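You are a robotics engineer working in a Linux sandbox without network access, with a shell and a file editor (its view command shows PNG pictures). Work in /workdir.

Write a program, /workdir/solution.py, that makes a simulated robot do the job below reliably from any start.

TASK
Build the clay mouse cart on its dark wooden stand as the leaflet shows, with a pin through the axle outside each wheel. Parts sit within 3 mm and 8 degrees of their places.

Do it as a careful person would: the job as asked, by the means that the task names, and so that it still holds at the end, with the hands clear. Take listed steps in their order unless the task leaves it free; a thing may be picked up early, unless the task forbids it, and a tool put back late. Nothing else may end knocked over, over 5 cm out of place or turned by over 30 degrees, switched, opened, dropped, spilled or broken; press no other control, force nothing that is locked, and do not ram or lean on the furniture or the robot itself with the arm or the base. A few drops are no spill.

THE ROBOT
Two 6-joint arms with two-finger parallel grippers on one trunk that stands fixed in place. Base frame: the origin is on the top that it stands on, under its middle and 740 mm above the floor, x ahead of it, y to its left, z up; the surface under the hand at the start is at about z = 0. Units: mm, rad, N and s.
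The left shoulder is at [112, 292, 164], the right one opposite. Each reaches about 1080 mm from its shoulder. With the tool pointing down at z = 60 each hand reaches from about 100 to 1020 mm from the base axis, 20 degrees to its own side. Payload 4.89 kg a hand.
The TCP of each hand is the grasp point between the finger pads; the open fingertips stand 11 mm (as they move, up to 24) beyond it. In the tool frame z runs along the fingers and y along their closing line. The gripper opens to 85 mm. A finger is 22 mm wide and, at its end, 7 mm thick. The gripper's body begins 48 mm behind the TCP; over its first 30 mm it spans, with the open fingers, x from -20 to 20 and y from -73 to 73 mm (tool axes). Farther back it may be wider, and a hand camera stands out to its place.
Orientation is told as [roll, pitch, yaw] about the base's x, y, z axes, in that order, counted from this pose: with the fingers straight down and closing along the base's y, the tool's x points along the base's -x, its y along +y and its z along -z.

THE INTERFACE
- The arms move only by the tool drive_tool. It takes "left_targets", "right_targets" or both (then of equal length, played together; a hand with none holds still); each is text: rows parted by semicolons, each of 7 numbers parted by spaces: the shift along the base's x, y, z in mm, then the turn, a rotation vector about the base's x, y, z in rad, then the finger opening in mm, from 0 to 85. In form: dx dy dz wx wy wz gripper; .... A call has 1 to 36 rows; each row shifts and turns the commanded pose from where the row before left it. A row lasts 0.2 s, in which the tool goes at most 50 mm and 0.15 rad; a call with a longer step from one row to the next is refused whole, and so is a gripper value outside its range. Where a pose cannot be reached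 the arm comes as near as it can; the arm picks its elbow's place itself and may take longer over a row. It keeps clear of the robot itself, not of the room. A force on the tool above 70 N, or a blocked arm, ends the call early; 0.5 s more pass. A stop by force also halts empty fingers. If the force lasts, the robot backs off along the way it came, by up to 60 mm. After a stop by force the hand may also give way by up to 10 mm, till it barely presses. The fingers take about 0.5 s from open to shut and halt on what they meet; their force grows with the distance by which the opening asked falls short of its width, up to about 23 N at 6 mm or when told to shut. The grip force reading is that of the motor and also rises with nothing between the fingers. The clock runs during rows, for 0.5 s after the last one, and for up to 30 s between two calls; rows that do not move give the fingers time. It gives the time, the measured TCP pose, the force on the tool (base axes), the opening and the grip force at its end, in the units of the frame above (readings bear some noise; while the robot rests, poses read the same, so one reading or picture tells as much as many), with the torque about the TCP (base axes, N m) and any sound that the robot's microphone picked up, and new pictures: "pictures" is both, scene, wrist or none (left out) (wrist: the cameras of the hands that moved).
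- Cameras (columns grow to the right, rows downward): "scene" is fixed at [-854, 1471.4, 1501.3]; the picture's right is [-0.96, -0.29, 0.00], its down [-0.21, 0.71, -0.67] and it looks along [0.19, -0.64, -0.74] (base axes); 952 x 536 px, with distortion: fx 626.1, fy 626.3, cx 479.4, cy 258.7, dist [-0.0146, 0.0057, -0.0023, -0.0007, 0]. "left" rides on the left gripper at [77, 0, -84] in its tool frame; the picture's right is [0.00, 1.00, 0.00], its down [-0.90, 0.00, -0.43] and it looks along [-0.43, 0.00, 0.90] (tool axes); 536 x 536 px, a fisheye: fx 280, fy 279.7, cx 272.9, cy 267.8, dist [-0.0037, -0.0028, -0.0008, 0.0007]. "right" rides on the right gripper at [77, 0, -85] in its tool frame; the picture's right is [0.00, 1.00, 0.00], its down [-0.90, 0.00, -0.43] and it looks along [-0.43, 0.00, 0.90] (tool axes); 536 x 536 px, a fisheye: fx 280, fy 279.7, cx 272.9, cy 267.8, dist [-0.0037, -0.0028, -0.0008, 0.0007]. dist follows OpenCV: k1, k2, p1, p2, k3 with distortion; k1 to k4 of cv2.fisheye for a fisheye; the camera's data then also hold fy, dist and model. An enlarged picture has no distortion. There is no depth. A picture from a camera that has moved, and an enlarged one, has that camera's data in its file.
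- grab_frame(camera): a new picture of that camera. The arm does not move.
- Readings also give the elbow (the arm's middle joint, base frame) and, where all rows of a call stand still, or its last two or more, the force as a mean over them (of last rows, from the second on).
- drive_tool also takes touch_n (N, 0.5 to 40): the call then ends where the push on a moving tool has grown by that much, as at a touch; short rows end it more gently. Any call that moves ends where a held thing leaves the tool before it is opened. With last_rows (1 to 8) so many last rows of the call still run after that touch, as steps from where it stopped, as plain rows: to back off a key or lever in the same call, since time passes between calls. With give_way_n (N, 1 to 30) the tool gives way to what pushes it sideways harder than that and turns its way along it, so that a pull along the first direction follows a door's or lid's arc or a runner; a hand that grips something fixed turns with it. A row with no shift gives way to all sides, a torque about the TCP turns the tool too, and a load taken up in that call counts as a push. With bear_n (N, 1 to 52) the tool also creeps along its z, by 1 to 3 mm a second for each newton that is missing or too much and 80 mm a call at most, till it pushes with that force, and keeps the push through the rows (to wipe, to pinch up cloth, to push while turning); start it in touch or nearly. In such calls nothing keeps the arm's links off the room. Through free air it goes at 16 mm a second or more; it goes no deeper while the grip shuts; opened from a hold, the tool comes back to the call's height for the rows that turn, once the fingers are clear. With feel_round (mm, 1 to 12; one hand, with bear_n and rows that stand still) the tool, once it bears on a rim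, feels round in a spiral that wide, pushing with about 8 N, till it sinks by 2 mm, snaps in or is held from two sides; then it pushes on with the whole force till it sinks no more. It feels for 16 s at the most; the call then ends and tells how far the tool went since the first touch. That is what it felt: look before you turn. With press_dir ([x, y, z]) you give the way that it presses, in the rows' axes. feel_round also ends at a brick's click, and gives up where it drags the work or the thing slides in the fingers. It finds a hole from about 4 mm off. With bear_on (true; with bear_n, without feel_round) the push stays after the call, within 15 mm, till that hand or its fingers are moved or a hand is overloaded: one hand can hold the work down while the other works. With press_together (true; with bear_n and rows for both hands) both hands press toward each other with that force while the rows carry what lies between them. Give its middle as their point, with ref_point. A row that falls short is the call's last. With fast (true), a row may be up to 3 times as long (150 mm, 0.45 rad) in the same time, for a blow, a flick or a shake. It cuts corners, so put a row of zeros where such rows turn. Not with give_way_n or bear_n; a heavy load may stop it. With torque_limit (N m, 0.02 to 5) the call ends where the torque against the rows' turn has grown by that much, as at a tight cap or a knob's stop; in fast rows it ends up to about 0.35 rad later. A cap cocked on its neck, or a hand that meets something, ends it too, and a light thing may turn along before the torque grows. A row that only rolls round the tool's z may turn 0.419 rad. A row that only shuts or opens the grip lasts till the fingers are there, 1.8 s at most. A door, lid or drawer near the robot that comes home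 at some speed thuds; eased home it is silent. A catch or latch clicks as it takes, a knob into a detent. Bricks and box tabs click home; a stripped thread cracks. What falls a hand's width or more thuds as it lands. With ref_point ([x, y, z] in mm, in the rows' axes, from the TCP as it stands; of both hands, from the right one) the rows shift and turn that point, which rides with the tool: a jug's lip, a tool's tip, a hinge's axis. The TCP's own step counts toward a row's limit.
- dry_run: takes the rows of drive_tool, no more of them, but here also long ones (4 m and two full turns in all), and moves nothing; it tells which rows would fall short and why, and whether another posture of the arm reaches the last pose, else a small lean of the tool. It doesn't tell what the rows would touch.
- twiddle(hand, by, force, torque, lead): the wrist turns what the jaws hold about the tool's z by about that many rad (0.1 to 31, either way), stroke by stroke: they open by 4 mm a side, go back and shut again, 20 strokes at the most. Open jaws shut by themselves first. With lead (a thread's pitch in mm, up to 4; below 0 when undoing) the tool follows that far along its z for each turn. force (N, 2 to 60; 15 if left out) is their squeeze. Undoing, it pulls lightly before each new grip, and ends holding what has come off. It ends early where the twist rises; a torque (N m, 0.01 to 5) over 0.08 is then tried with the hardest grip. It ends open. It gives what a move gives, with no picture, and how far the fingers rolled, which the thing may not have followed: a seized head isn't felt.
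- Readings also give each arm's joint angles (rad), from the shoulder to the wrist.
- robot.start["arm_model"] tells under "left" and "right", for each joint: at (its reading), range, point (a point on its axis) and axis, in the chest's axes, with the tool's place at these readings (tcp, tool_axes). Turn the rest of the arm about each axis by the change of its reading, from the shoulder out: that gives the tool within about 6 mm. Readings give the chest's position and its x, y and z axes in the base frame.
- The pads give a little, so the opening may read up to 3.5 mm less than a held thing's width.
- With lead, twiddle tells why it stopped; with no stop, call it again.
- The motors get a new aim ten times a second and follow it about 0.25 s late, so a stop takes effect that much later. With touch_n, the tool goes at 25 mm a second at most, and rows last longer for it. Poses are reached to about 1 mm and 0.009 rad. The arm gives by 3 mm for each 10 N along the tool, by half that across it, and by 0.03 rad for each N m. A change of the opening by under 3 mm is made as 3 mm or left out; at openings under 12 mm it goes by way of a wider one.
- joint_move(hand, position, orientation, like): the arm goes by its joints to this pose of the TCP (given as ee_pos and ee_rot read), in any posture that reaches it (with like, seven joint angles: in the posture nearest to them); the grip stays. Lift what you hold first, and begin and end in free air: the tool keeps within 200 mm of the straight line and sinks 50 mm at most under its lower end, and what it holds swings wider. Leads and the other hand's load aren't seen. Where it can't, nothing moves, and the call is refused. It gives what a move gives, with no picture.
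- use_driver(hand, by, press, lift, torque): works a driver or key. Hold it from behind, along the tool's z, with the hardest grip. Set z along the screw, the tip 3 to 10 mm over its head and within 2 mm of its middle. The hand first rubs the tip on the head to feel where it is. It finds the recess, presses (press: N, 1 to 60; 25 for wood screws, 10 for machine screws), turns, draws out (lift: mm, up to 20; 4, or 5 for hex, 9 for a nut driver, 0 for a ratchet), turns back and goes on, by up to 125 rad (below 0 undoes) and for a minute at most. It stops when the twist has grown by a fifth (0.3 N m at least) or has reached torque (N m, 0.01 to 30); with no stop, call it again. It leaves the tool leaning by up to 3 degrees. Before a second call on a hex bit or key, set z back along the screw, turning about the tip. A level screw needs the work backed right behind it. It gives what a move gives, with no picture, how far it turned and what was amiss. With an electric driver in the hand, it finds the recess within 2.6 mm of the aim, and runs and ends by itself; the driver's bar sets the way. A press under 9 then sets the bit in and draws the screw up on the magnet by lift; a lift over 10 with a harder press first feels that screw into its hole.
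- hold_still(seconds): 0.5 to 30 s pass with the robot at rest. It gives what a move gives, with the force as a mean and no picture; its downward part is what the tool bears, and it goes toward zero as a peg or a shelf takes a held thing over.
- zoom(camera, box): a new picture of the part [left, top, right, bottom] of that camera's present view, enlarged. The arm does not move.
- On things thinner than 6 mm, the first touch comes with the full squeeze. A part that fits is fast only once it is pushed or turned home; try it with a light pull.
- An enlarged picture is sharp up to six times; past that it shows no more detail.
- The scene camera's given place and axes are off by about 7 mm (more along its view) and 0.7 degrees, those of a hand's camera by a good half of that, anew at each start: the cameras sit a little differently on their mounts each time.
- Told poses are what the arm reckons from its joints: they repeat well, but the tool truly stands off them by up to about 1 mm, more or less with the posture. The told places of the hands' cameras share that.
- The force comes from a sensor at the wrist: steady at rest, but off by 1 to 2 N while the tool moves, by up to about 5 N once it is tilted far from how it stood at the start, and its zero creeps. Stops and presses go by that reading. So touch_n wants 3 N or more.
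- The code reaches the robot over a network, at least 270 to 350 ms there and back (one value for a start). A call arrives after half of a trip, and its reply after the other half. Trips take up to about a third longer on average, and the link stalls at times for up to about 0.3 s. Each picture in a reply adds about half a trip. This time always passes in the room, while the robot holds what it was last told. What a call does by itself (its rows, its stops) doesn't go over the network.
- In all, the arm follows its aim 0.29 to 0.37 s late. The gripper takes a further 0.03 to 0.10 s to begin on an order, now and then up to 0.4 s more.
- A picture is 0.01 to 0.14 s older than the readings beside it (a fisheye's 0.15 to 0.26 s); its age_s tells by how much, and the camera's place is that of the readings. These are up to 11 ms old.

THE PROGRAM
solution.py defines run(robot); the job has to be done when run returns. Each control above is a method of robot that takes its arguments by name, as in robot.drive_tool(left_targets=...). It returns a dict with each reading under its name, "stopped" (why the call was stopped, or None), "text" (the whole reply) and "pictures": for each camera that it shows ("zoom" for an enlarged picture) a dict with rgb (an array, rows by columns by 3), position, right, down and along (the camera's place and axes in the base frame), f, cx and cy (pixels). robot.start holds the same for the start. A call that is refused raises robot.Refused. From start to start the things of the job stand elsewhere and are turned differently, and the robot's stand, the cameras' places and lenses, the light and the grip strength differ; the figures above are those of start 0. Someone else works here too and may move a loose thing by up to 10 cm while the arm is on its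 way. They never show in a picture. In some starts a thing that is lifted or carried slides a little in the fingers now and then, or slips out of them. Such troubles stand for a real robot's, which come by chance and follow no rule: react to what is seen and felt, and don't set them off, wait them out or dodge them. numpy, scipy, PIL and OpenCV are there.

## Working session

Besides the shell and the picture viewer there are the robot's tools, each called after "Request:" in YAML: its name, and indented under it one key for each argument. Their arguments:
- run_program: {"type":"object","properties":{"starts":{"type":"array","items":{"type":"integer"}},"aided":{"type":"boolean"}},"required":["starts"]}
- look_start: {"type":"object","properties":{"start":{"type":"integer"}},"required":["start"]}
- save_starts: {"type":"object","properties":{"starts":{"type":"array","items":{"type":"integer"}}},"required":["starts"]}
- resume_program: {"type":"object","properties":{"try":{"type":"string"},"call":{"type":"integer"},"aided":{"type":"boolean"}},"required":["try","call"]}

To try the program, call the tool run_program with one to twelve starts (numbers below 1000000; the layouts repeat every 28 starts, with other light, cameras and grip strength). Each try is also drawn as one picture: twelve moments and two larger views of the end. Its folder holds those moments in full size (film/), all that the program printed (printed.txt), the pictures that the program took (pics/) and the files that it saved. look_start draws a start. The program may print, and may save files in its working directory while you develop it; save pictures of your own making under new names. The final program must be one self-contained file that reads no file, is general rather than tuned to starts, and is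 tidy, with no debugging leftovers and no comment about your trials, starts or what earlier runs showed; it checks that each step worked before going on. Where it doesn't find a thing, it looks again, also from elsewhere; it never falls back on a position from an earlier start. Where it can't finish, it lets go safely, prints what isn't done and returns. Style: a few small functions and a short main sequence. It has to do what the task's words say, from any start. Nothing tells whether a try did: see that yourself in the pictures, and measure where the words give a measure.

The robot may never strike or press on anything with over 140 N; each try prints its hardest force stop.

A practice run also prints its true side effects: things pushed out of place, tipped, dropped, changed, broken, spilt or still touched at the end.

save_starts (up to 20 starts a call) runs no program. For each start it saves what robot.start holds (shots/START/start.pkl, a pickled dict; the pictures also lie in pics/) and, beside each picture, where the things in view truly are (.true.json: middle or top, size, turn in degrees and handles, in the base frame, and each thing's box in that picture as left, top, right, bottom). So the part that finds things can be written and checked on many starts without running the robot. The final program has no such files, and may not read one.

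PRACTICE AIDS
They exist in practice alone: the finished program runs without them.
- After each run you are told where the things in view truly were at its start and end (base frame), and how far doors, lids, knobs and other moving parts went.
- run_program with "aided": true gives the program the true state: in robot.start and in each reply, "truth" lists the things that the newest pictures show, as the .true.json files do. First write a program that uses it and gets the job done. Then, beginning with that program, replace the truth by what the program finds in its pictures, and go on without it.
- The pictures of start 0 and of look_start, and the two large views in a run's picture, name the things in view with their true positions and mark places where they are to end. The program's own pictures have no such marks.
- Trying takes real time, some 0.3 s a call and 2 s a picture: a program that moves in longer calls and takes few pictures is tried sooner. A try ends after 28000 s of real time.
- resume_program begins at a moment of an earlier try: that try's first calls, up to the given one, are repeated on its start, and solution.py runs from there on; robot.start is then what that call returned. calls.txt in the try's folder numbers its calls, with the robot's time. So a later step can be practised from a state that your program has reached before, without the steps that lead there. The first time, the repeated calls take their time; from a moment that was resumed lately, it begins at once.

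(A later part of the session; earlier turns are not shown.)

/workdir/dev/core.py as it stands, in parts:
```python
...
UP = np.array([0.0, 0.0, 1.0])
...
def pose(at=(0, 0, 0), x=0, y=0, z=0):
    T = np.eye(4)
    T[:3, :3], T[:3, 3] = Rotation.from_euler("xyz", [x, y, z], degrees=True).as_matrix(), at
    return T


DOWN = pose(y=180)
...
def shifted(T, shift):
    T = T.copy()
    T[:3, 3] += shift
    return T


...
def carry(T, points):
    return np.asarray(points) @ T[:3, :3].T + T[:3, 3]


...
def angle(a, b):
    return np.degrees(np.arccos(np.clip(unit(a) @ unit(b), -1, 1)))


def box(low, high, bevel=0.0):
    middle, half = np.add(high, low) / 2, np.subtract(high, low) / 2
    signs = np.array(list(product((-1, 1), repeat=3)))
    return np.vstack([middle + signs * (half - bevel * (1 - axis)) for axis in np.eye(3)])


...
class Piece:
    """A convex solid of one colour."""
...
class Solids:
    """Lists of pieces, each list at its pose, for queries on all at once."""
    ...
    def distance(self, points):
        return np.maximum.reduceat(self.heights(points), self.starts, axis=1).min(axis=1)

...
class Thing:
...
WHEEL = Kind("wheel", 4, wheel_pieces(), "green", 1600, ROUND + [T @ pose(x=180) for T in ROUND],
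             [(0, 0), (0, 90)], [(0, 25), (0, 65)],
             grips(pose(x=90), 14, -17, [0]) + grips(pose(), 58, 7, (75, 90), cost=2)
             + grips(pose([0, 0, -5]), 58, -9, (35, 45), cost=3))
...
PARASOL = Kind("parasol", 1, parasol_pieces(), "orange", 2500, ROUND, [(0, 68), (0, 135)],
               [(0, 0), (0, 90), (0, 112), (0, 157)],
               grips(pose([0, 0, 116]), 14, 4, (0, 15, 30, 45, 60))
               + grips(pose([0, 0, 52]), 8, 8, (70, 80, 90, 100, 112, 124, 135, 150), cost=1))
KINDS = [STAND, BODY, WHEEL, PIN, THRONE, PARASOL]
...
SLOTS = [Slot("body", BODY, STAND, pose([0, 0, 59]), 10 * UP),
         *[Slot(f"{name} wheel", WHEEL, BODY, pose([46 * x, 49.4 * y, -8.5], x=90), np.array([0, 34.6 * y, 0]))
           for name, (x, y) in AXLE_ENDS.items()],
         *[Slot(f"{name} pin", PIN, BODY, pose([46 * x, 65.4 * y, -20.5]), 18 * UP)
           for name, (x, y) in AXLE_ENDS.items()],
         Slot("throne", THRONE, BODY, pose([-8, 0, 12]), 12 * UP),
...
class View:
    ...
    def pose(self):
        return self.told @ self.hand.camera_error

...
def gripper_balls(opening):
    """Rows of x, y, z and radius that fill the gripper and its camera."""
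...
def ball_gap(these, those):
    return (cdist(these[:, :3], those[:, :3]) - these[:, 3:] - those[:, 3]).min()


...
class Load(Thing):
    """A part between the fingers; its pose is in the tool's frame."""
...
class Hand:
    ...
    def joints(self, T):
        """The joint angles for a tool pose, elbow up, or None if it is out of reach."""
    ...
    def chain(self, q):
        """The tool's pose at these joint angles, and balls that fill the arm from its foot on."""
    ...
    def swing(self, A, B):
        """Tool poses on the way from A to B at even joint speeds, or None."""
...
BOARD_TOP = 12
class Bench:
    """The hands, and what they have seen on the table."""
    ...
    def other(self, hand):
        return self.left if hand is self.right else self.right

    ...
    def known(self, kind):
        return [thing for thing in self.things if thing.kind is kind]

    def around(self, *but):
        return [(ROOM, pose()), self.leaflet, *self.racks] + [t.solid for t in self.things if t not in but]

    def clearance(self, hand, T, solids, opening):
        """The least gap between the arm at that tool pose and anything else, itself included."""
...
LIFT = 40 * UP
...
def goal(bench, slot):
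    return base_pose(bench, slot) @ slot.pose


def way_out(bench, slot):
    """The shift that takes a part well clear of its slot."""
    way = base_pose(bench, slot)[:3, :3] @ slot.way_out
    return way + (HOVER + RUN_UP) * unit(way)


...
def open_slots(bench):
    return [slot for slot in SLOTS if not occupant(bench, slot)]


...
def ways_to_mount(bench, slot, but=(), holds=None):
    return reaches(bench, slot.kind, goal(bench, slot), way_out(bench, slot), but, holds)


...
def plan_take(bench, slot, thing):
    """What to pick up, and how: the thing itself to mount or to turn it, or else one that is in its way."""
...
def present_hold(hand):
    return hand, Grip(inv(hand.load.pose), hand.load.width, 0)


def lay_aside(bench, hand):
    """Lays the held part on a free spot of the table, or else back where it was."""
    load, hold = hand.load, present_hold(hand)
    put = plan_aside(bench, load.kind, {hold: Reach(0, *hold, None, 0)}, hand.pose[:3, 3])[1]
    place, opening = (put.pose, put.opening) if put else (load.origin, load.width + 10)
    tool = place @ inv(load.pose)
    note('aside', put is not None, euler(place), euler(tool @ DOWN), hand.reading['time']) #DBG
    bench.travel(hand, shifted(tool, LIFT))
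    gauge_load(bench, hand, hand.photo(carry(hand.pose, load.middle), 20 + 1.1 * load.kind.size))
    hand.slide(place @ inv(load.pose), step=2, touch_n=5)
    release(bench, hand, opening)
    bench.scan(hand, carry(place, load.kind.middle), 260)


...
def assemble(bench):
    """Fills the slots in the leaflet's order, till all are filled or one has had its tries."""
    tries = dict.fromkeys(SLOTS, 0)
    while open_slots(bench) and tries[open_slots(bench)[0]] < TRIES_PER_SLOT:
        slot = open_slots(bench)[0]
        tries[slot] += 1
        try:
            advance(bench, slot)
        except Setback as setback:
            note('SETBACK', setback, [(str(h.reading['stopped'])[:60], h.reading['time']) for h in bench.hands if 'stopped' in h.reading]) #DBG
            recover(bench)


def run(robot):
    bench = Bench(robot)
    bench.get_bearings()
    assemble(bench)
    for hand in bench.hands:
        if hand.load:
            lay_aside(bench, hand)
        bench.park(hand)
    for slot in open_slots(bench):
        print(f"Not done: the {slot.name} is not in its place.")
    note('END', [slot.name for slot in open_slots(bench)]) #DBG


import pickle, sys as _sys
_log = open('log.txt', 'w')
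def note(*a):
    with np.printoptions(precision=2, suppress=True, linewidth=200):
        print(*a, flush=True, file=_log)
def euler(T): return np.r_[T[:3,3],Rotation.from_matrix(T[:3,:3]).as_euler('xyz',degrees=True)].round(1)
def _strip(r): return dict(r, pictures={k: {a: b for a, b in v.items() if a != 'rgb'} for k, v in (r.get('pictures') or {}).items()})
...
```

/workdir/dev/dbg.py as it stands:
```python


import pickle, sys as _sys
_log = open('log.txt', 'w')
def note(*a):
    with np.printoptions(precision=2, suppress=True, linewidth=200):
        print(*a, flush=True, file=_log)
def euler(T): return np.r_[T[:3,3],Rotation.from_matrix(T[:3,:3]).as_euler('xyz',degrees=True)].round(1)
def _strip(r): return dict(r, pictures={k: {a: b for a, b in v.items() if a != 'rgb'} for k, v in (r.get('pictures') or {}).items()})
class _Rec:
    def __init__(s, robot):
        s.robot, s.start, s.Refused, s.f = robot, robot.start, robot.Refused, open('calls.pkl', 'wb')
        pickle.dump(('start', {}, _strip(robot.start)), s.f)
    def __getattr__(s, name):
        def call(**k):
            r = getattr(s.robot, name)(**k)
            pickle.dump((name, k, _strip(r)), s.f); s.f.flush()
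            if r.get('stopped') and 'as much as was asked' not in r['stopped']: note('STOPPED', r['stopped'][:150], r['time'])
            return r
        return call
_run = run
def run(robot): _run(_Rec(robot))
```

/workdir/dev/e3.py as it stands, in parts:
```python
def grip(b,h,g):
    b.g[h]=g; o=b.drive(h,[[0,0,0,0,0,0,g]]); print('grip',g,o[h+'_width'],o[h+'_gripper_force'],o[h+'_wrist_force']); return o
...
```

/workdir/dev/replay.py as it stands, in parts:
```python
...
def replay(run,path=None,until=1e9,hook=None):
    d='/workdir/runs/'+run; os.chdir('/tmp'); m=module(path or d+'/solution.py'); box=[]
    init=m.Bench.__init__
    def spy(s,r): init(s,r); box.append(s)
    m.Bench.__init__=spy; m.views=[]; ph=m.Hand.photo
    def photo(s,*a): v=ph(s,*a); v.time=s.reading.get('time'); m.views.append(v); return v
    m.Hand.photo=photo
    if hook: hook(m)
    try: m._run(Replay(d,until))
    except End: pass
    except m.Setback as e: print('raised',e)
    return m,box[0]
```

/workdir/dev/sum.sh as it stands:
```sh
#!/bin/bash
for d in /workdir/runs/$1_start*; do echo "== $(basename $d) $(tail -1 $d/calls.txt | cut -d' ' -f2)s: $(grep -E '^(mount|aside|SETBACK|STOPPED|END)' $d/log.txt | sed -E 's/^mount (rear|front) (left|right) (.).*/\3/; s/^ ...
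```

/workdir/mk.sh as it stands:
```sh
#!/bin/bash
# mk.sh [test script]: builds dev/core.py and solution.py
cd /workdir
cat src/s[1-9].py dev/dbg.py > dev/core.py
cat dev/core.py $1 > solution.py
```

Request:
run_program:
  starts: [3,10,6,8,12,14]

```text
start 3: the program ran to its end; ended at 1017 s after 489 calls; force stops 0; side effects: none; picture: runs/010_start3/film.png
truly, at the start (base frame, mm): wooden cart stand middle [368.0, 108.0, 35.0], turned -84.0 degrees; cart body middle [355.0, 442.0, 48.0], turned -172.0 degrees; green wheel middle [396.0, 258.0, 41.0], turned -180.0 degrees; yellow pin middle [485.0, 308.0, 42.0], turned -90.0 degrees; green wheel middle [412.0, -49.0, 41.0], turned 176.0 degrees; yellow pin middle [500.0, -49.0, 42.0], turned -94.0 degrees; green wheel middle [291.0, 258.0, 41.0], turned -180.0 degrees; yellow pin middle [485.0, 253.0, 42.0], turned -90.0 degrees; green wheel middle [307.0, -42.0, 41.0], turned 176.0 degrees; yellow pin middle [497.0, -104.0, 42.0], turned -94.0 degrees; red throne middle [515.0, -182.0, 38.0], turned -37.0 degrees; orange parasol middle [305.0, -301.0, 46.0], turned 179.0 degrees; cart body board middle [375.0, 368.0, 16.0], turned -90.0 degrees; parasol board middle [386.0, -117.0, 17.0], turned -94.0 degrees; leaflet middle [662.0, 150.0, 133.0], turned -87.0 degrees; cloth middle [376.0, 702.0, 26.0], its own corners [[373.0, 703.0, 1.0], [333.0, 795.0, 10.0], [325.0, 652.0, 16.0], [321.0, 599.0, 1.0]], 20% lying open
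truly, at the end (base frame, mm): wooden cart stand middle [368.0, 108.0, 35.0], turned -84.0 degrees; cart body middle [355.0, 107.0, 80.0], turned -85.0 degrees; green wheel middle [409.0, 161.0, 52.0], turned -175.0 degrees; yellow pin middle [318.0, 169.0, 69.0], turned -40.0 degrees; green wheel middle [418.0, 65.0, 52.0], turned -175.0 degrees; yellow pin middle [418.0, 47.0, 69.0], turned 179.0 degrees; green wheel middle [318.0, 152.0, 52.0], turned -175.0 degrees; yellow pin middle [408.0, 177.0, 69.0], turned -118.0 degrees; green wheel middle [327.0, 55.0, 52.0], turned -175.0 degrees; yellow pin middle [329.0, 39.0, 69.0], turned -45.0 degrees; red throne middle [600.0, -240.0, 25.0], turned 152.0 degrees; orange parasol middle [305.0, -301.0, 46.0], turned 179.0 degrees; cloth middle [376.0, 702.0, 26.0], its own corners [[373.0, 703.0, 1.0], [333.0, 795.0, 10.0], [325.0, 652.0, 16.0], [321.0, 599.0, 1.0]], 20% lying open; parasol board middle [386.0, -117.0, 17.0], turned -94.0 degrees; cart body board middle [375.0, 368.0, 16.0], turned -90.0 degrees; leaflet middle [565.0, -644.0, 513.0], turned -180.0 degrees
Not done: the throne is not in its place.
Not done: the parasol is not in its place.

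start 10: the program ran to its end; ended at 1041 s after 503 calls; force stops 0; side effects: none; picture: runs/010_start10/film.png
truly, at the start (base frame, mm): wooden cart stand middle [358.0, 165.0, 35.0], turned 94.0 degrees; cart body middle [254.0, 515.0, 48.0], turned -95.0 degrees; green wheel middle [354.0, 323.0, 41.0], turned -178.0 degrees; yellow pin middle [441.0, 377.0, 42.0], turned -88.0 degrees; green wheel middle [359.0, 5.0, 41.0], turned -180.0 degrees; yellow pin middle [448.0, 10.0, 42.0], turned -90.0 degrees; green wheel middle [249.0, 319.0, 41.0], turned -178.0 degrees; yellow pin middle [443.0, 322.0, 42.0], turned -88.0 degrees; green wheel middle [254.0, 5.0, 41.0], turned -180.0 degrees; yellow pin middle [448.0, -45.0, 42.0], turned -90.0 degrees; red throne middle [206.0, -171.0, 38.0], turned -19.0 degrees; orange parasol middle [637.0, -159.0, 46.0], turned 19.0 degrees; cart body board middle [328.0, 432.0, 16.0], turned -88.0 degrees; parasol board middle [338.0, -65.0, 17.0], turned -90.0 degrees; cloth middle [326.0, 752.0, 26.0], its own corners [[323.0, 753.0, 1.0], [283.0, 845.0, 10.0], [275.0, 702.0, 16.0], [271.0, 649.0, 1.0]], 20% lying open; leaflet middle [621.0, 229.0, 133.0], turned -88.0 degrees
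truly, at the end (base frame, mm): wooden cart stand middle [358.0, 165.0, 35.0], turned 94.0 degrees; cart body middle [346.0, 164.0, 80.0], turned -87.0 degrees; green wheel middle [402.0, 215.0, 52.0], turned 3.0 degrees; yellow pin middle [310.0, 228.0, 69.0], turned 140.0 degrees; green wheel middle [408.0, 119.0, 52.0], turned -177.0 degrees; yellow pin middle [408.0, 103.0, 69.0], turned 138.0 degrees; green wheel middle [310.0, 213.0, 52.0], turned 3.0 degrees; yellow pin middle [402.0, 233.0, 69.0], turned -42.0 degrees; green wheel middle [316.0, 113.0, 52.0], turned -177.0 degrees; yellow pin middle [317.0, 97.0, 69.0], turned -15.0 degrees; red throne middle [367.0, 166.0, 100.0], turned -87.0 degrees; orange parasol middle [637.0, -159.0, 46.0], turned 19.0 degrees; cloth middle [326.0, 752.0, 26.0], its own corners [[323.0, 753.0, 1.0], [283.0, 845.0, 10.0], [275.0, 702.0, 16.0], [271.0, 649.0, 1.0]], 20% lying open; leaflet middle [515.0, -594.0, 513.0], turned -180.0 degrees; cart body board middle [328.0, 432.0, 16.0], turned -88.0 degrees; parasol board middle [338.0, -65.0, 17.0], turned -90.0 degrees
Not done: the parasol is not in its place.

start 6: the program ran to its end; ended at 1019 s after 425 calls; force stops 0; side effects: none; picture: runs/010_start6/film.png
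truly, at the start (base frame, mm): wooden cart stand middle [343.0, 154.0, 35.0], turned -89.0 degrees; cart body middle [297.0, 503.0, 48.0], turned -77.0 degrees; green wheel middle [326.0, 308.0, 41.0], turned -179.0 degrees; yellow pin middle [414.0, 359.0, 42.0], turned -89.0 degrees; green wheel middle [361.0, 2.0, 41.0], turned 174.0 degrees; yellow pin middle [450.0, -2.0, 42.0], turned -96.0 degrees; green wheel middle [221.0, 306.0, 41.0], turned -179.0 degrees; yellow pin middle [415.0, 304.0, 42.0], turned -89.0 degrees; green wheel middle [256.0, 12.0, 41.0], turned 174.0 degrees; yellow pin middle [444.0, -56.0, 42.0], turned -96.0 degrees; red throne middle [214.0, -48.0, 38.0], turned 92.0 degrees; orange parasol middle [403.0, -282.0, 46.0], turned -23.0 degrees; cart body board middle [303.0, 418.0, 16.0], turned -89.0 degrees; parasol board middle [333.0, -66.0, 17.0], turned -96.0 degrees; leaflet middle [602.0, 225.0, 133.0], turned -89.0 degrees
truly, at the end (base frame, mm): wooden cart stand middle [343.0, 153.0, 35.0], turned -89.0 degrees; cart body middle [330.0, 153.0, 80.0], turned -89.0 degrees; green wheel middle [603.0, 656.0, 29.0], turned 90.0 degrees; yellow pin middle [414.0, 359.0, 42.0], turned -89.0 degrees; green wheel middle [390.0, 105.0, 52.0], turned -179.0 degrees; yellow pin middle [450.0, -2.0, 42.0], turned -96.0 degrees; green wheel middle [503.0, 610.0, 29.0], turned -91.0 degrees; yellow pin middle [415.0, 304.0, 42.0], turned -89.0 degrees; green wheel middle [298.0, 104.0, 52.0], turned -179.0 degrees; yellow pin middle [444.0, -56.0, 42.0], turned -96.0 degrees; red throne middle [214.0, -48.0, 38.0], turned 92.0 degrees; orange parasol middle [403.0, -282.0, 46.0], turned -23.0 degrees; cloth middle [326.0, 752.0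, 26.0], its own corners [[323.0, 753.0, 1.0], [283.0, 845.0, 10.0], [275.0, 702.0, 16.0], [271.0, 649.0, 1.0]], 20% lying open; leaflet middle [515.0, -594.0, 513.0], turned -180.0 degrees; parasol board middle [333.0, -66.0, 17.0], turned -96.0 degrees; cart body board middle [303.0, 418.0, 16.0], turned -89.0 degrees
solution.py:1267: UserWarning: Gimbal lock detected. Setting third angle to zero since it is not possible to uniquely determine all angles.
  lay_aside(bench, hand)
Not done: the rear right wheel is not in its place.
Not done: the front right wheel is not in its place.
Not done: the rear left pin is not in its place.
Not done: the front left pin is not in its place.
Not done: the rear right pin is not in its place.
Not done: the front right pin is not in its place.
Not done: the throne is not in its place.
Not done: the parasol is not in its place.

start 8: the program ran to its end; ended at 1202 s after 576 calls; force stops 0; side effects: none; picture: runs/010_start8/film.png
truly, at the start (base frame, mm): wooden cart stand middle [331.0, 182.0, 35.0], turned -90.0 degrees; cart body middle [242.0, 480.0, 48.0], turned -89.0 degrees; green wheel middle [338.0, 320.0, 41.0], turned -179.0 degrees; yellow pin middle [426.0, 371.0, 42.0], turned -89.0 degrees; green wheel middle [359.0, 5.0, 41.0], turned -180.0 degrees; yellow pin middle [448.0, 10.0, 42.0], turned -90.0 degrees; green wheel middle [233.0, 319.0, 41.0], turned -179.0 degrees; yellow pin middle [426.0, 316.0, 42.0], turned -89.0 degrees; green wheel middle [254.0, 5.0, 41.0], turned -180.0 degrees; yellow pin middle [448.0, -45.0, 42.0], turned -90.0 degrees; red throne middle [448.0, -107.0, 38.0], turned 3.0 degrees; orange parasol middle [446.0, -199.0, 46.0], turned -30.0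 degrees; cart body board middle [315.0, 430.0, 16.0], turned -89.0 degrees; leaflet middle [617.0, 169.0, 133.0], turned -87.0 degrees; cloth middle [326.0, 752.0, 26.0], its own corners [[323.0, 753.0, 1.0], [283.0, 845.0, 10.0], [275.0, 702.0, 16.0], [271.0, 649.0, 1.0]], 20% lying open; parasol board middle [338.0, -65.0, 17.0], turned -90.0 degrees
truly, at the end (base frame, mm): wooden cart stand middle [330.0, 182.0, 35.0], turned -91.0 degrees; cart body middle [317.0, 183.0, 80.0], turned -92.0 degrees; green wheel middle [286.0, 234.0, 52.0], turned 178.0 degrees; yellow pin middle [285.0, 249.0, 69.0], turned -51.0 degrees; green wheel middle [375.0, 133.0, 52.0], turned -2.0 degrees; yellow pin middle [373.0, 116.0, 69.0], turned -44.0 degrees; green wheel middle [378.0, 229.0, 52.0], turned -2.0 degrees; yellow pin middle [379.0, 246.0, 69.0], turned -102.0 degrees; green wheel middle [283.0, 133.0, 52.0], turned 178.0 degrees; yellow pin middle [281.0, 118.0, 69.0], turned -71.0 degrees; red throne middle [339.0, 182.0, 100.0], turned -92.0 degrees; orange parasol middle [389.0, 183.0, 137.0], turned 146.0 degrees; cloth middle [326.0, 752.0, 26.0], its own corners [[323.0, 753.0, 1.0], [283.0, 845.0, 10.0], [275.0, 702.0, 16.0], [271.0, 649.0, 1.0]], 20% lying open; leaflet middle [515.0, -594.0, 513.0], turned -180.0 degrees; parasol board middle [338.0, -65.0, 17.0], turned -90.0 degrees; cart body board middle [315.0, 430.0, 16.0], turned -89.0 degrees
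solution.py:1267: UserWarning: Gimbal lock detected. Setting third angle to zero since it is not possible to uniquely determine all angles.
  lay_aside(bench, hand)

start 12: the program ran to its end; ended at 1098 s after 523 calls; force stops 0; side effects: none; picture: runs/010_start12/film.png
truly, at the start (base frame, mm): wooden cart stand middle [374.0, 103.0, 35.0], turned -92.0 degrees; cart body middle [297.0, 382.0, 48.0], turned -126.0 degrees; green wheel middle [411.0, 248.0, 41.0], turned 179.0 degrees; yellow pin middle [500.0, 296.0, 42.0], turned -91.0 degrees; green wheel middle [409.0, -45.0, 41.0], turned -180.0 degrees; yellow pin middle [498.0, -40.0, 42.0], turned -90.0 degrees; green wheel middle [306.0, 250.0, 41.0], turned 179.0 degrees; yellow pin middle [499.0, 241.0, 42.0], turned -91.0 degrees; green wheel middle [304.0, -45.0, 41.0], turned -180.0 degrees; yellow pin middle [498.0, -95.0, 42.0], turned -90.0 degrees; red throne middle [274.0, -115.0, 38.0], turned 175.0 degrees; orange parasol middle [586.0, -406.0, 46.0], turned -160.0 degrees; leaflet middle [670.0, 72.0, 133.0], turned -92.0 degrees; parasol board middle [388.0, -115.0, 17.0], turned -90.0 degrees; cart body board middle [391.0, 358.0, 16.0], turned -91.0 degrees; cloth middle [376.0, 702.0, 26.0], its own corners [[373.0, 703.0, 1.0], [333.0, 795.0, 10.0], [325.0, 652.0, 16.0], [321.0, 599.0, 1.0]], 20% lying open
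truly, at the end (base frame, mm): wooden cart stand middle [374.0, 104.0, 35.0], turned -92.0 degrees; cart body middle [361.0, 104.0, 80.0], turned -91.0 degrees; green wheel middle [421.0, 152.0, 52.0], turned 179.0 degrees; yellow pin middle [330.0, 170.0, 69.0], turned 70.0 degrees; green wheel middle [419.0, 54.0, 52.0], turned 179.0 degrees; yellow pin middle [418.0, 37.0, 69.0], turned -24.0 degrees; green wheel middle [329.0, 154.0, 52.0], turned 179.0 degrees; yellow pin middle [422.0, 168.0, 69.0], turned 161.0 degrees; green wheel middle [327.0, 55.0, 52.0], turned 179.0 degrees; yellow pin middle [325.0, 39.0, 69.0], turned 98.0 degrees; red throne middle [382.0, 104.0, 100.0], turned -91.0 degrees; orange parasol middle [431.0, 101.0, 137.0], turned 108.0 degrees; cloth middle [376.0, 702.0, 26.0], its own corners [[373.0, 703.0, 1.0], [333.0, 795.0, 10.0], [325.0, 652.0, 16.0], [321.0, 599.0, 1.0]], 20% lying open; parasol board middle [388.0, -115.0, 17.0], turned -90.0 degrees; cart body board middle [391.0, 358.0, 16.0], turned -91.0 degrees; leaflet middle [565.0, -644.0, 513.0], turned -180.0 degrees

start 14: the program ran to its end; ended at 1063 s after 519 calls; force stops 0; side effects: none; picture: runs/010_start14/film.png
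truly, at the start (base frame, mm): wooden cart stand middle [360.0, 152.0, 35.0], turned -84.0 degrees; cart body middle [297.0, 464.0, 48.0], turned -53.0 degrees; green wheel middle [365.0, 306.0, 41.0], turned -178.0 degrees; yellow pin middle [452.0, 360.0, 42.0], turned -88.0 degrees; green wheel middle [359.0, 5.0, 41.0], turned -180.0 degrees; yellow pin middle [448.0, 10.0, 42.0], turned -90.0 degrees; green wheel middle [260.0, 301.0, 41.0], turned -178.0 degrees; yellow pin middle [454.0, 305.0, 42.0], turned -88.0 degrees; green wheel middle [254.0, 5.0, 41.0], turned -180.0 degrees; yellow pin middle [448.0, -45.0, 42.0], turned -90.0 degrees; red throne middle [287.0, -115.0, 38.0], turned -138.0 degrees; orange parasol middle [618.0, -191.0, 46.0], turned -8.0 degrees; cloth middle [326.0, 752.0, 26.0], its own corners [[323.0, 753.0, 1.0], [283.0, 845.0, 10.0], [275.0, 702.0, 16.0], [271.0, 649.0, 1.0]], 20% lying open; parasol board middle [338.0, -65.0, 17.0], turned -90.0 degrees; cart body board middle [339.0, 415.0, 16.0], turned -88.0 degrees; leaflet middle [619.0, 152.0, 133.0], turned -88.0 degrees
truly, at the end (base frame, mm): wooden cart stand middle [360.0, 152.0, 35.0], turned -84.0 degrees; cart body middle [346.0, 151.0, 80.0], turned -84.0 degrees; green wheel middle [400.0, 207.0, 52.0], turned 6.0 degrees; yellow pin middle [308.0, 213.0, 69.0], turned -58.0 degrees; green wheel middle [410.0, 108.0, 52.0], turned -174.0 degrees; yellow pin middle [411.0, 92.0, 69.0], turned 144.0 degrees; green wheel middle [309.0, 197.0, 52.0], turned -174.0 degrees; yellow pin middle [400.0, 223.0, 69.0], turned 139.0 degrees; green wheel middle [319.0, 101.0, 52.0], turned -174.0 degrees; yellow pin middle [322.0, 83.0, 69.0], turned -159.0 degrees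; red throne middle [367.0, 154.0, 100.0], turned -85.0 degrees; orange parasol middle [618.0, -191.0, 46.0], turned -8.0 degrees; cloth middle [326.0, 752.0, 26.0], its own corners [[323.0, 753.0, 1.0], [283.0, 845.0, 10.0], [275.0, 702.0, 16.0], [271.0, 649.0, 1.0]], 20% lying open; leaflet middle [515.0, -594.0, 513.0], turned -180.0 degrees; parasol board middle [338.0, -65.0, 17.0], turned -90.0 degrees; cart body board middle [339.0, 415.0, 16.0], turned -88.0 degrees
Not done: the parasol is not in its place.
```

```bash
cd /workdir && dev/sum.sh 010 900
```

```text
== 010_start10 1041.2s: body w w w w p p p p thro [there is no way for the left hand] [there is no way for the left hand] [there is no way for the left hand] [there is no way for the left hand] [there is no way for the left hand] [there is no way for the left hand] [there is no way for the left hand] [there is no way for the left hand] [there is no way for the left hand] [there is no way for the left hand] END ['parasol'] 
== 010_start12 1098.0s: body w w w w [the pin has moved] [the pin has moved] p p p p thro ASIDET para END [] 
== 010_start14 1063.0s: body w w w w p p p p thro [there is no way for the left hand] [there is no way for the left hand] [there is no way for the left hand] [there is no way for the left hand] [there is no way for the left hand] [there is no way for the left hand] [there is no way for the left hand] [there is no way for the left hand] [there is no way for the left hand] [there is no way for the left hand] END ['parasol'] 
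== 010_start3 1017.2s: body w w w w p p p p thro STOPPED stopped in row 4 (right hand): the held thing left the tool; the commanded pose is now the measured one 791.1 [the right hand did not get through] ASIDET [there is no way for the left hand] [there is no way for the left hand] [there is no way for the left hand] [there is no way for the left hand] [there is no way for the left hand] [there is no way for the left hand] [there is no way for the left hand] [there is no way for the left hand] END ['throne', 'parasol'] 
== 010_start6 1018.9s: body w w ASIDET ASIDET ASIDET ASIDET ASIDET ASIDET ASIDET ASIDET ASIDET ASIDET END ['rear right wheel', 'front right wheel', 'rear left pin', 'front left pin', 'rear right pin', 'front right pin', 'throne', 'parasol'] 
== 010_start8 1201.7s: body w w ASIDET ASIDET ASIDET w w p p p p thro ASIDET para END [] 
```

```bash
cd /workdir && grep -B8 -A12 STOPPED runs/010_start3/log.txt | cut -c1-130; echo; grep -B4 'pin has moved' runs/010_start12/log.txt | cut -c1-130; grep -E '^plan|aside|^pick' runs/010_start6/log.txt | sed -n 7,16p | cut -c1-130
cat > dev/o2.py <<'E'
from replay import *
np.set_printoptions(precision=2,suppress=True,linewidth=200)
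m,b=replay('010_start14'); globals().update(vars(m))
h=b.left; print(euler(h.pose@DOWN),h.joints(h.pose),h.joints(h.home), euler(b.right.pose@DOWN))
s=Solids(b.around()); print(b.clearance(h,h.pose,s,85), b.clearance(h,h.home,s,85))
sw=h.swing(h.pose,h.home); print(sw and [round(b.clearance(h,T,s,85)) for T in sw])
E
cd dev; export OMP_NUM_THREADS=1 OPENBLAS_NUM_THREADS=1; time python o2.py
```

```text
plan throne [ 513.5 -181.8   11.4    0.3   -0.3 -127. ] 15 28 4.1
pick throne right [ 526.  -164.6   67.8    0.3    0.3  143. ] 8 28 769.4
  track throne [ 513.8 -182.5   11.3    0.4    0.1 -126.8] by [ 0.31 -0.68 -0.16] 0.99
  track throne [ 513.7 -182.4   11.5    0.3    0.  -126.7] by [-0.04  0.09  0.18] 1.0
  width 8.1 [-1.1  0.4  1.1]
  load [-0.2  0.4  0.1 -0.5  0.1  0.2] 1.0 8.1
  load [-0.3  0.4  0.3 -0.7  0.2  0.1] 1.0 8.1
mount throne [397.7 112.4 130.3  -0.6   0.1  95.4] 28 3.4 788.9
STOPPED stopped in row 4 (right hand): the held thing left the tool; the commanded pose is now the measured one 791.1
SETBACK the right hand did not get through [('stopped in row 4 (right hand): the held thing left the tool;', 791.1), ('None', 758.
seen throne [ 606.  -143.1   24.1] 90 0.87
  track throne [ 603.9 -168.2   23.6  -90.4   -0.3   -6.2] by [ 0.62  0.57 -0.37] 0.93
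plan throne [ 603.9 -168.2   23.6  -90.4   -0.3   -6.2] 4 28 inf
  aside throne 4 True
pick throne right [ 587.3 -126.1   39.7    0.3   -0.4  -96.2] 8 28 818.2
  track throne [ 604.3 -169.3   23.9  -90.3    0.4   -5.9] by [ 0.37 -1.07  0.34] 0.99
  track throne [ 604.3 -168.9   24.1  -90.6    0.6   -6. ] by [-0.01  0.37  0.21] 0.96
  width 8.1 [-1.6  0.9  1.4]
  load [-0.2  0.1 -0.1 -0.5 -0.8  0.1] 0.86 8.1
  load [ 0.8  0.4 -1.7  0.2 -0.6  0.5] 1.0 8.1
aside True [ 618.3 -258.3   25.5  -90.     0.    45. ] [ 575.4 -245.7   40.4    0.2    0.7  -44.5] 838.5

plan rear left pin [496.8 -40.9  12.7  -0.3   0.6  53.7] 20 20 1.7
pick pin left [497.  -40.1  81.2  -0.3   0.6  53.7] 12.6 32.6 476.8
  track pin [496.1 -40.6  12.6   0.1   0.3  53.7] by [-0.76  0.28 -0.07] 0.88
  track pin [496.8 -40.7  12.6  -0.5   0.2  53.7] by [ 0.76 -0.1   0.03] 0.61
SETBACK the pin has moved [('None', 30.0), ('None', 491.4)]
--
plan rear left pin [497.1 -40.3  12.6  -0.   -0.2  53.8] 20 20 1.7
pick pin left [496.9 -40.4  81.   -0.   -0.2  53.8] 12.6 32.6 505.1
  track pin [497.3 -40.5  12.5  -0.7  -0.5  53.8] by [ 0.26 -0.23 -0.05] 0.86
  track pin [497.4 -40.3  12.5  -0.6  -0.6  53.8] by [0.08 0.21 0.  ] 0.62
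SETBACK the pin has moved [('None', 30.0), ('None', 519.7)]
plan rear right wheel [ 325.   310.5   40.3   89.1   88.3 -179.8] 12 14 4.9
pick wheel left [336.9 310.7  80.    0.   16.7   1.1] 14 34 340.4
aside True [510.  530.   29.5 -90.   75.  135. ] [512.1 531.4  71.1   1.7  -0.9 135. ] 358.2
plan rear right wheel [ 219.7  308.8   40.1  -79.8   85.9 -169.3] 7 14 5.1
pick wheel left [233.2 309.4  79.3  -0.8  19.    0.3] 14 34 409.2
aside True [410.  640.   29.5  90.   75.  135. ] [411.7 641.9  71.5   1.8  -0.3 135. ] 426.3
plan rear right wheel [500.9 541.3  27.9  94.5  89.3 139.6] 12 14 4.7
pick wheel left [501.2 541.   69.4  -0.1   0.7 -44.9] 14 34 475.4
aside True [560.  590.   29.5 135.   90.    0. ] [562.4 591.   70.5   1.7  -0.9 135.1] 493.3
plan rear right wheel [542.  611.2  28.7  92.   85.4 137.1] 8 14 4.7
Not done: the parasol is not in its place.
[399.3 620.  330.2  -0.2   0.1   0. ] [ 0.88 -0.29  1.86  1.56  1.57 -0.88] [ 0.88 -0.29  1.86  1.57  1.57 -0.88] [ 400.1 -259.4  330.8    0.1    0.1   -0.2]
80.0 80.0
[80]
real	2m38.211s
user	2m31.642s
sys	0m4.383s
```

```bash
cd /workdir && cat >> dev/dbg.py <<'E'
_dumps = []
def dump(bench):
    nm = lambda t: (t.kind.name, t.pose)
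    d = dict(things=[nm(t) for t in bench.things], leaflet=(bench.leaflet[0][0].points, bench.leaflet[1]), racks=[(r[0][0].points, r[1]) for r in bench.racks], bare=bench.bare, bumps=bench.bumps,
             hands=[dict(pose=h.pose, opening=h.opening, reading=_strip(h.reading), camera_error=h.camera_error, white=h.white, mounts=h.mounts,
                         load=h.load and (h.load.kind.name, h.load.pose, h.load.grasped, h.load.width, h.load.origin)) for h in bench.hands])
    _dumps.append(d); pickle.dump(_dumps, open('dumps.pkl', 'wb')); return len(_dumps) - 1
def undump(path, i=-1):
    d = pickle.load(open(path, 'rb'))[i]; K = {k.name: k for k in KINDS}
    class R: start = d['hands'][0]['reading']
    b = Bench(R); b.things = [Thing(K[n], T) for n, T in d['things']]; b.bare, b.bumps = d['bare'], d['bumps']
    b.leaflet = [Piece(None, d['leaflet'][0])], d['leaflet'][1]; b.racks = [([Piece(None, p)], T) for p, T in d['racks']]
    for h, e in zip(b.hands, d['hands']):
        vars(h).update(e); h.load = e['load'] and Load(K[e['load'][0]], *e['load'][1:])
    return b
E
python - <<'E'
s=open('/workdir/src/s6.py').read()
s=s.replace("note('SETBACK', setback, [(","note('SETBACK', setback, [dump(bench)] + [(")
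s=s.replace("    note('aside', put is not None,","    note('aside', put is not None, dump(bench),")
s=s.replace("    note('END',","    dump(bench) #DBG\n    note('END',")
open('/workdir/src/s6.py','w').write(s)
s=open('/workdir/dev/dbg.py').read()
s=s.replace("import pickle, sys as _sys","import pickle, warnings\nwarnings.simplefilter('ignore')")
open('/workdir/dev/dbg.py','w').write(s)
E
./mk.sh
cat > dev/o2.py <<'E'
from replay import *
import core
m,b=replay(sys.argv[1],until=float(sys.argv[2])); os.chdir('/workdir/runs/'+sys.argv[1]); core.dump(b)
E
cd dev; export OMP_NUM_THREADS=1 OPENBLAS_NUM_THREADS=1; (python o2.py 010_start14 1e9 & python o2.py 010_start6 357; python o2.py 010_start3 800+0 2>/dev/null; wait); ls ../runs/010*/dumps.pkl
```

```text
Not done: the parasol is not in its place.
../runs/010_start14/dumps.pkl
../runs/010_start6/dumps.pkl
```

```bash
cd /workdir/dev && cat > o3.py <<'E'
from core import *
import core
np.set_printoptions(precision=2,suppress=True,linewidth=200)
core.note=lambda *a:print('   ',*a)
def why(b,h,T,solids,opening):
    q=h.joints(T)
    if q is None: return 'unreachable'
    arm,g=h.chain(q)[1],gripper_balls(opening); g0=g.copy(); g[:,:3]=carry(T,g[:,:3]); balls=np.vstack([g,arm[5:]])
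    d=solids.distance(balls[:,:3])-balls[:,3]-np.where(norm(balls[:,:3]-T[:3,3],axis=1)>100,6,0); i=d.argmin()
    return f'{d[i]:.1f} ball {g0[i] if i<len(g) else ("arm",i-len(g)+5)} at {balls[i]} self {ball_gap(g,arm[:22]):.0f} other {ball_gap(balls,b.other(h).parked)-10:.0f} q {q}'
if __name__=='__main__':
    b=undump('../runs/010_start14/dumps.pkl'); th,take=plan_take(b,SLOTS[-1],b.known(PARASOL)[0]); h=take.hand
    G=take.pose@take.grip.pose@pose([0,0,-45]); s=Solids(b.around()); print(h.name,euler(G@DOWN),why(b,h,G,s,30))
    for T in h.swing(h.pose,shifted(G,80*UP)): print(euler(T@DOWN),why(b,h,T,s,30)[:90])
    b=undump('../runs/010_start6/dumps.pkl'); h=b.left; slot=open_slots(b)[0]; print(slot.name); s=Solids(b.around())
    P=goal(b,slot); 
    for tw in WHEEL.twins:
        T=P@tw@inv(h.load.pose)
        if angle(T[:3,2],-UP)<20: print(euler(T@DOWN),why(b,h,T,s,14)); print('     ',why(b,h,T,s,20))
E
python o3.py
```

```text
    plan parasol [ 657.9 -210.5   89.2  164.9   42.5  -46.6] 16 26 8.4
left [ 579.3 -173.1   87.1   -1.   -55.4  -24.7] 8.5 ball ('arm', np.int64(25)) at [459.91  62.43 143.6   46.  ] self 138 other 65 q [-0.76  0.8   1.71  3.45  1.82  0.19]
[422.8 617.4 326.6   1.5  -0.8  -1.1] 80.0 ball ('arm', np.int64(5)) at [161.27 326.25 164.    52.  ] self 187 other 424 q [ 0.8
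[446.9 612.6 322.9   3.2  -1.7  -2.3] 80.0 ball ('arm', np.int64(5)) at [155.82 320.69 164.    52.  ] self 190 other 431 q [ 0.7
[471.3 605.4 319.    4.8  -2.9  -3.4] 80.0 ball ('arm', np.int64(5)) at [150.06 315.44 164.    52.  ] self 193 other 437 q [ 0.7
[495.8 595.8 315.    6.3  -4.1  -4.6] 80.0 ball ('arm', np.int64(5)) at [144.01 310.52 164.    52.  ] self 196 other 444 q [ 0.6
[520.2 583.8 310.8   7.7  -5.4  -5.8] 80.0 ball ('arm', np.int64(5)) at [137.7  305.95 164.    52.  ] self 199 other 448 q [ 0.6
[544.2 569.3 306.4   9.1  -6.9  -7. ] 80.0 ball ('arm', np.int64(5)) at [131.13 301.75 164.    52.  ] self 200 other 449 q [ 0.5
[567.7 552.4 301.9  10.3  -8.5  -8.2] 77.1 ball [ -42.    0. -100.   25.] at [591.93 530.84 405.44  25.  ] self 200 other 450 q 
[590.4 533.2 297.3  11.5 -10.1  -9.5] 58.1 ball [ -42.    0. -100.   25.] at [610.9  509.59 401.16  25.  ] self 200 other 451 q 
[612.  511.6 292.5  12.5 -11.9 -10.8] 40.4 ball [ -42.    0. -100.   25.] at [628.62 486.37 396.68  25.  ] self 199 other 450 q 
[632.4 487.7 287.6  13.4 -13.7 -12. ] 24.1 ball [ -42.    0. -100.   25.] at [644.91 461.26 391.99  25.  ] self 199 other 447 q 
[651.3 461.7 282.5  14.3 -15.6 -13.3] 9.4 ball [ -42.    0. -100.   25.] at [659.6  434.39 387.1   25.  ] self 198 other 444 q [
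[668.6 433.6 277.2  15.  -17.6 -14.6] -3.5 ball [ -42.    0. -100.   25.] at [672.49 405.88 381.99  25.  ] self 197 other 441 q 
[684.  403.7 271.8  15.6 -19.7 -15.9] -14.4 ball [ -42.    0. -100.   25.] at [683.44 375.87 376.67  25.  ] self 195 other 440 q
[697.3 371.9 266.3  16.1 -21.8 -17.2] -23.3 ball [ -42.    0. -100.   25.] at [692.3  344.54 371.12  25.  ] self 194 other 430 q
[708.4 338.6 260.6  16.4 -24.  -18.5] -31.3 ball [-7.5  18.2  20.21  3.5 ] at [727.76 356.56 250.64   3.5 ] self 192 other 406 q
[717.2 303.9 254.8  16.6 -26.2 -19.7] -40.7 ball [-7.5  18.2  20.21  3.5 ] at [737.24 321.34 245.39   3.5 ] self 190 other 381 q
[723.4 267.9 248.8  16.6 -28.4 -20.9] -47.7 ball [-7.5  18.2  20.21  3.5 ] at [744.18 284.86 239.96   3.5 ] self 188 other 355 q
[727.  231.  242.7  16.5 -30.7 -22.1] -52.0 ball [-7.5  18.2  20.21  3.5 ] at [748.46 247.34 234.37   3.5 ] self 186 other 329 q
[727.9 193.3 236.5  16.2 -33.1 -23.2] -53.5 ball [-7.5  18.2  20.21  3.5 ] at [749.98 209.01 228.6    3.5 ] self 183 other 297 q
[726.  155.1 230.1  15.7 -35.4 -24.2] -52.2 ball [-7.5  18.2  20.21  3.5 ] at [748.66 170.09 222.66   3.5 ] self 180 other 265 q
[721.2 116.5 223.6  15.1 -37.8 -25. ] -47.9 ball [-7.5  18.2  20.21  3.5 ] at [744.43 130.84 216.54   3.5 ] self 178 other 232 q
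[713.5  77.9 217.   14.2 -40.1 -25.8] -40.8 ball [-7.5  18.2  20.21  3.5 ] at [737.26  91.49 210.25   3.5 ] self 174 other 200 q
[702.8  39.5 210.2  13.  -42.5 -26.4] -30.6 ball [-7.5  18.2  20.21  3.5 ] at [727.13  52.3  203.8    3.5 ] self 171 other 167 q
[689.3   1.5 203.4  11.6 -44.8 -26.8] -22.4 ball [  0.   -21.5  -16.29   6.5 ] at [670.97 -16.5  211.62   6.5 ] self 168 other 1
[672.8 -35.8 196.3   9.8 -47.1 -27. ] -25.2 ball [  0.    21.5  -16.29   6.5 ] at [668.29 -12.81 209.77   6.5 ] self 164 other 1
[653.5 -72.1 189.2   7.7 -49.3 -26.9] -9.9 ball [  0.    21.5  -16.29   6.5 ] at [649.28 -48.53 201.63   6.5 ] self 161 other 77
[ 631.4 -107.3  182.     5.3  -51.4  -26.5] 5.9 ball [ -5.    40.   -28.29   9.  ] at [628.55 -64.22 205.72   9.  ] self 157 other 51 
[ 606.6 -141.   174.6    2.4  -53.5  -25.8] 32.1 ball [  5.    40.   -28.29   9.  ] at [599.19 -94.3  188.38   9.  ] self 153 other 31
[ 579.3 -173.1  167.1   -1.   -55.4  -24.7] 39.1 ball ('arm', np.int64(15)) at [145.09 133.07 500.98  60.  ] self 148 other 16 q [-0.7
rear right wheel
[377.1 206.5  92.4   0.  -15.2   1.4] 3.7 ball [  4.   -17.    14.98   3.5 ] at [377.56 189.47  76.85   3.5 ] self 177 other 297 q [-0.29 -0.15  2.53  2.63  1.65  0.3 ]
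      1.7 ball [  4.   -20.    14.82   3.5 ] at [377.59 186.47  77.     3.5 ] self 177 other 297 q [-0.29 -0.15  2.53  2.63  1.65  0.3 ]
[387.9 206.7  93.8   0.   -0.2   1.4] 5.0 ball [ -4.   -17.    14.98   3.5 ] at [392.32 189.82  78.83   3.5 ] self 199 other 289 q [-0.23 -0.08  2.35  2.27  1.57  0.25]
      3.0 ball [ -4.   -20.    14.82   3.5 ] at [392.39 186.82  78.99   3.5 ] self 199 other 289 q [-0.23 -0.08  2.35  2.27  1.57  0.25]
[398.6 207.   92.4   0.   14.8   1.4] 3.7 ball [ -4.   -17.    14.98   3.5 ] at [399.09 189.99  76.91   3.5 ] self 202 other 296 q [-0.19  0.05  2.16  1.97  1.52  0.2 ]
      1.6 ball [ -4.   -20.    14.82   3.5 ] at [399.2  186.99  77.06   3.5 ] self 202 other 296 q [-0.19  0.05  2.16  1.97  1.52  0.2 ]
[ 377.   206.5   92.3   -0.    15.2 -178.6] 3.7 ball [-4.   17.   14.98  3.5 ] at [377.5  189.47  76.83   3.5 ] self 188 other 297 q [-0.29 -0.15  2.53  2.63  1.65 -2.84]
      1.6 ball [-4.   20.   14.82  3.5 ] at [377.53 186.47  76.98   3.5 ] self 188 other 297 q [-0.29 -0.15  2.53  2.63  1.65 -2.84]
[ 387.8  206.7   93.8   -0.     0.2 -178.6] 5.0 ball [-4.   17.   14.98  3.5 ] at [384.26 189.63  78.81   3.5 ] self 199 other 289 q [-0.23 -0.08  2.35  2.27  1.57 -2.89]
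      3.0 ball [-4.   20.   14.82  3.5 ] at [384.33 186.63  78.96   3.5 ] self 199 other 289 q [-0.23 -0.08  2.35  2.27  1.57 -2.89]
[ 398.6  207.    92.4   -0.   -14.8 -178.6] 3.7 ball [ 4.   17.   14.98  3.5 ] at [399.03 189.99  76.92   3.5 ] self 202 other 296 q [-0.19  0.05  2.17  1.97  1.52 -2.94]
      1.7 ball [ 4.   20.   14.82  3.5 ] at [399.15 186.99  77.08   3.5 ] self 202 other 296 q [-0.19  0.05  2.17  1.97  1.52 -2.94]
```

```bash
cd /workdir/dev && cat > o4.py <<'E'
from o3 import *
b=undump('../runs/010_start6/dumps.pkl'); h=b.left; slot=open_slots(b)[0]; hold=present_hold(h)
print(ways_to_mount(b,slot,holds=[hold]), [(t.kind.name,t.middle) for t in b.things])
P=goal(b,slot); way=way_out(b,slot); s=Solids(b.around()+[([Piece(None, box([0, -600, 0], [700, 800, BOARD_TOP]))], pose())]); e=Solids(b.around()+[(WHEEL.pieces,P)])
for tw in WHEEL.twins:
    T=P@tw@inv(h.load.pose)
    if angle(T[:3,2],-UP)<2:
        for sh in (way/3,way*2/3,way,way+LIFT): print(why(b,h,shifted(T,sh),s,14)[:70])
        for o in (20,26): print(o,[why(b,h,T@pose([0,0,-k]),e,o)[:40] for k in (0,11,22,45)])
E
python o4.py; grep -A12 'plan rear right' ../runs/010_start6/log.txt | head -12 | cut -c1-110
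```

```text
{(<core.Hand object at 0x7f0299668e10>, Grip(pose=array([[ -0.26,  -0.  ,   0.97, -40.23],
       [  0.97,  -0.  ,   0.26, -10.81],
       [  0.  ,   1.  ,   0.  ,  -0.  ],
       [  0.  ,   0.  ,   0.  ,   1.  ]]), width=14, cost=0)): Reach(cost=np.float64(3.9063172124517855), hand=<core.Hand object at 0x7f0299668e10>, grip=Grip(pose=array([[ -0.26,  -0.  ,   0.97, -40.23],
       [  0.97,  -0.  ,   0.26, -10.81],
       [  0.  ,   1.  ,   0.  ,  -0.  ],
       [  0.  ,   0.  ,   0.  ,   1.  ]]), width=14, cost=0), pose=array([[  0.26,  -0.96,  -0.02, 387.98],
       [  0.01,  -0.02,   1.  , 206.73],
       [ -0.96,  -0.26,   0.  ,  52.14],
       [  0.  ,   0.  ,   0.  ,   1.  ]]), opening=np.int64(20))} [('stand', array([343.09, 155.71,  35.61])), ('pin', array([444.  , -54.1 ,  41.74])), ('pin', array([449.53,   0.76,  42.47])), ('pin', array([413.31, 306.54,  41.99])), ('throne', array([214.5 , -46.  ,  35.96])), ('wheel', array([219.57, 308.64,  40.52])), ('pin', array([412.8 , 361.26,  41.45])), ('body', array([329.54, 155.9 ,  78.92])), ('wheel', array([389.95, 107.42,  50.41])), ('wheel', array([297.45, 106.56,  50.12]))]
11.1 ball [  0.   -10.2   20.98   3.5 ] at [387.79 212.39  72.83   3.5
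11.1 ball [ 0.   10.2  20.98  3.5 ] at [386.92 248.64  72.83   3.5 ] s
11.1 ball [ 0.   10.2  20.98  3.5 ] at [386.53 264.51  72.83   3.5 ] s
50.8 ball [  0.   -10.2   20.98   3.5 ] at [387.03 244.11 112.83   3.5
20 ['2.7 ball [ -7.5  -13.2   20.82   3.5 ] a', '4.1 ball [ 0.   13.2  20.82  3.5 ] at [3', '11.9 ball [ 0.   13.2  20.82  3.5 ] at [', '25.6 ball [ -7.5  -13.2   20.82   3.5 ] ']
26 ['2.0 ball [ -7.5  -16.2   20.51   3.5 ] a', '6.5 ball [  0.   -16.2   20.51   3.5 ] a', '14.2 ball [  0.   -16.2   20.51   3.5 ] ', '22.7 ball [ -7.5  -16.2   20.51   3.5 ] ']
11.1 ball [ 0.   10.2  20.98  3.5 ] at [387.74 212.39  72.83   3.5 ] s
unreachable
unreachable
unreachable
20 ['2.7 ball [ 7.5  13.2  20.82  3.5 ] at [3', '4.1 ball [  0.   -13.2   20.82   3.5 ] a', '11.9 ball [  0.   -13.2   20.82   3.5 ] ', '25.6 ball [ 7.5  13.2  20.82  3.5 ] at [']
26 ['2.0 ball [ 7.5  16.2  20.51  3.5 ] at [3', '6.5 ball [ 0.   16.2  20.51  3.5 ] at [3', '14.2 ball [  0.   -16.2   20.51   3.5 ] ', '22.7 ball [ 7.5  16.2  20.51  3.5 ] at [']
plan rear right wheel [ 325.   310.5   40.3   89.1   88.3 -179.8] 12 14 4.9
pick wheel left [336.9 310.7  80.    0.   16.7   1.1] 14 34 340.4
  track wheel [325.2 310.7  40.2  86.7  88.3 177.5] by [ 0.23  0.15 -0.11] 1.0
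  track wheel [325.1 310.8  40.2  86.6  88.2 177.4] by [-0.11  0.12  0.01] 0.99
  width 14.1 [-0.5 -0.7  1.7]
  load [ 0.1  0.4 -0.  -0.8  0.1  1. ] 0.44 14.1
  load [-0.3  2.  -0.   1.7  0.9  0. ] 1.0 14.1
aside True [510.  530.   29.5 -90.   75.  135. ] [512.1 531.4  71.1   1.7  -0.9 135. ] 358.2
  load [-0.1 -0.   0.  -0.  -0.  -0.1] 1.0 14.1
  load [ 0.1 -0.   0.1 -0.  -0.6 -0.1] 1.0 14.1
  track wheel [511.8 528.6  30.5 -80.4  74.6 145. ] by [1.79 0.14 1.21] 0.27
seen wheel [500.1 540.8  29.2] 91 0.79
```

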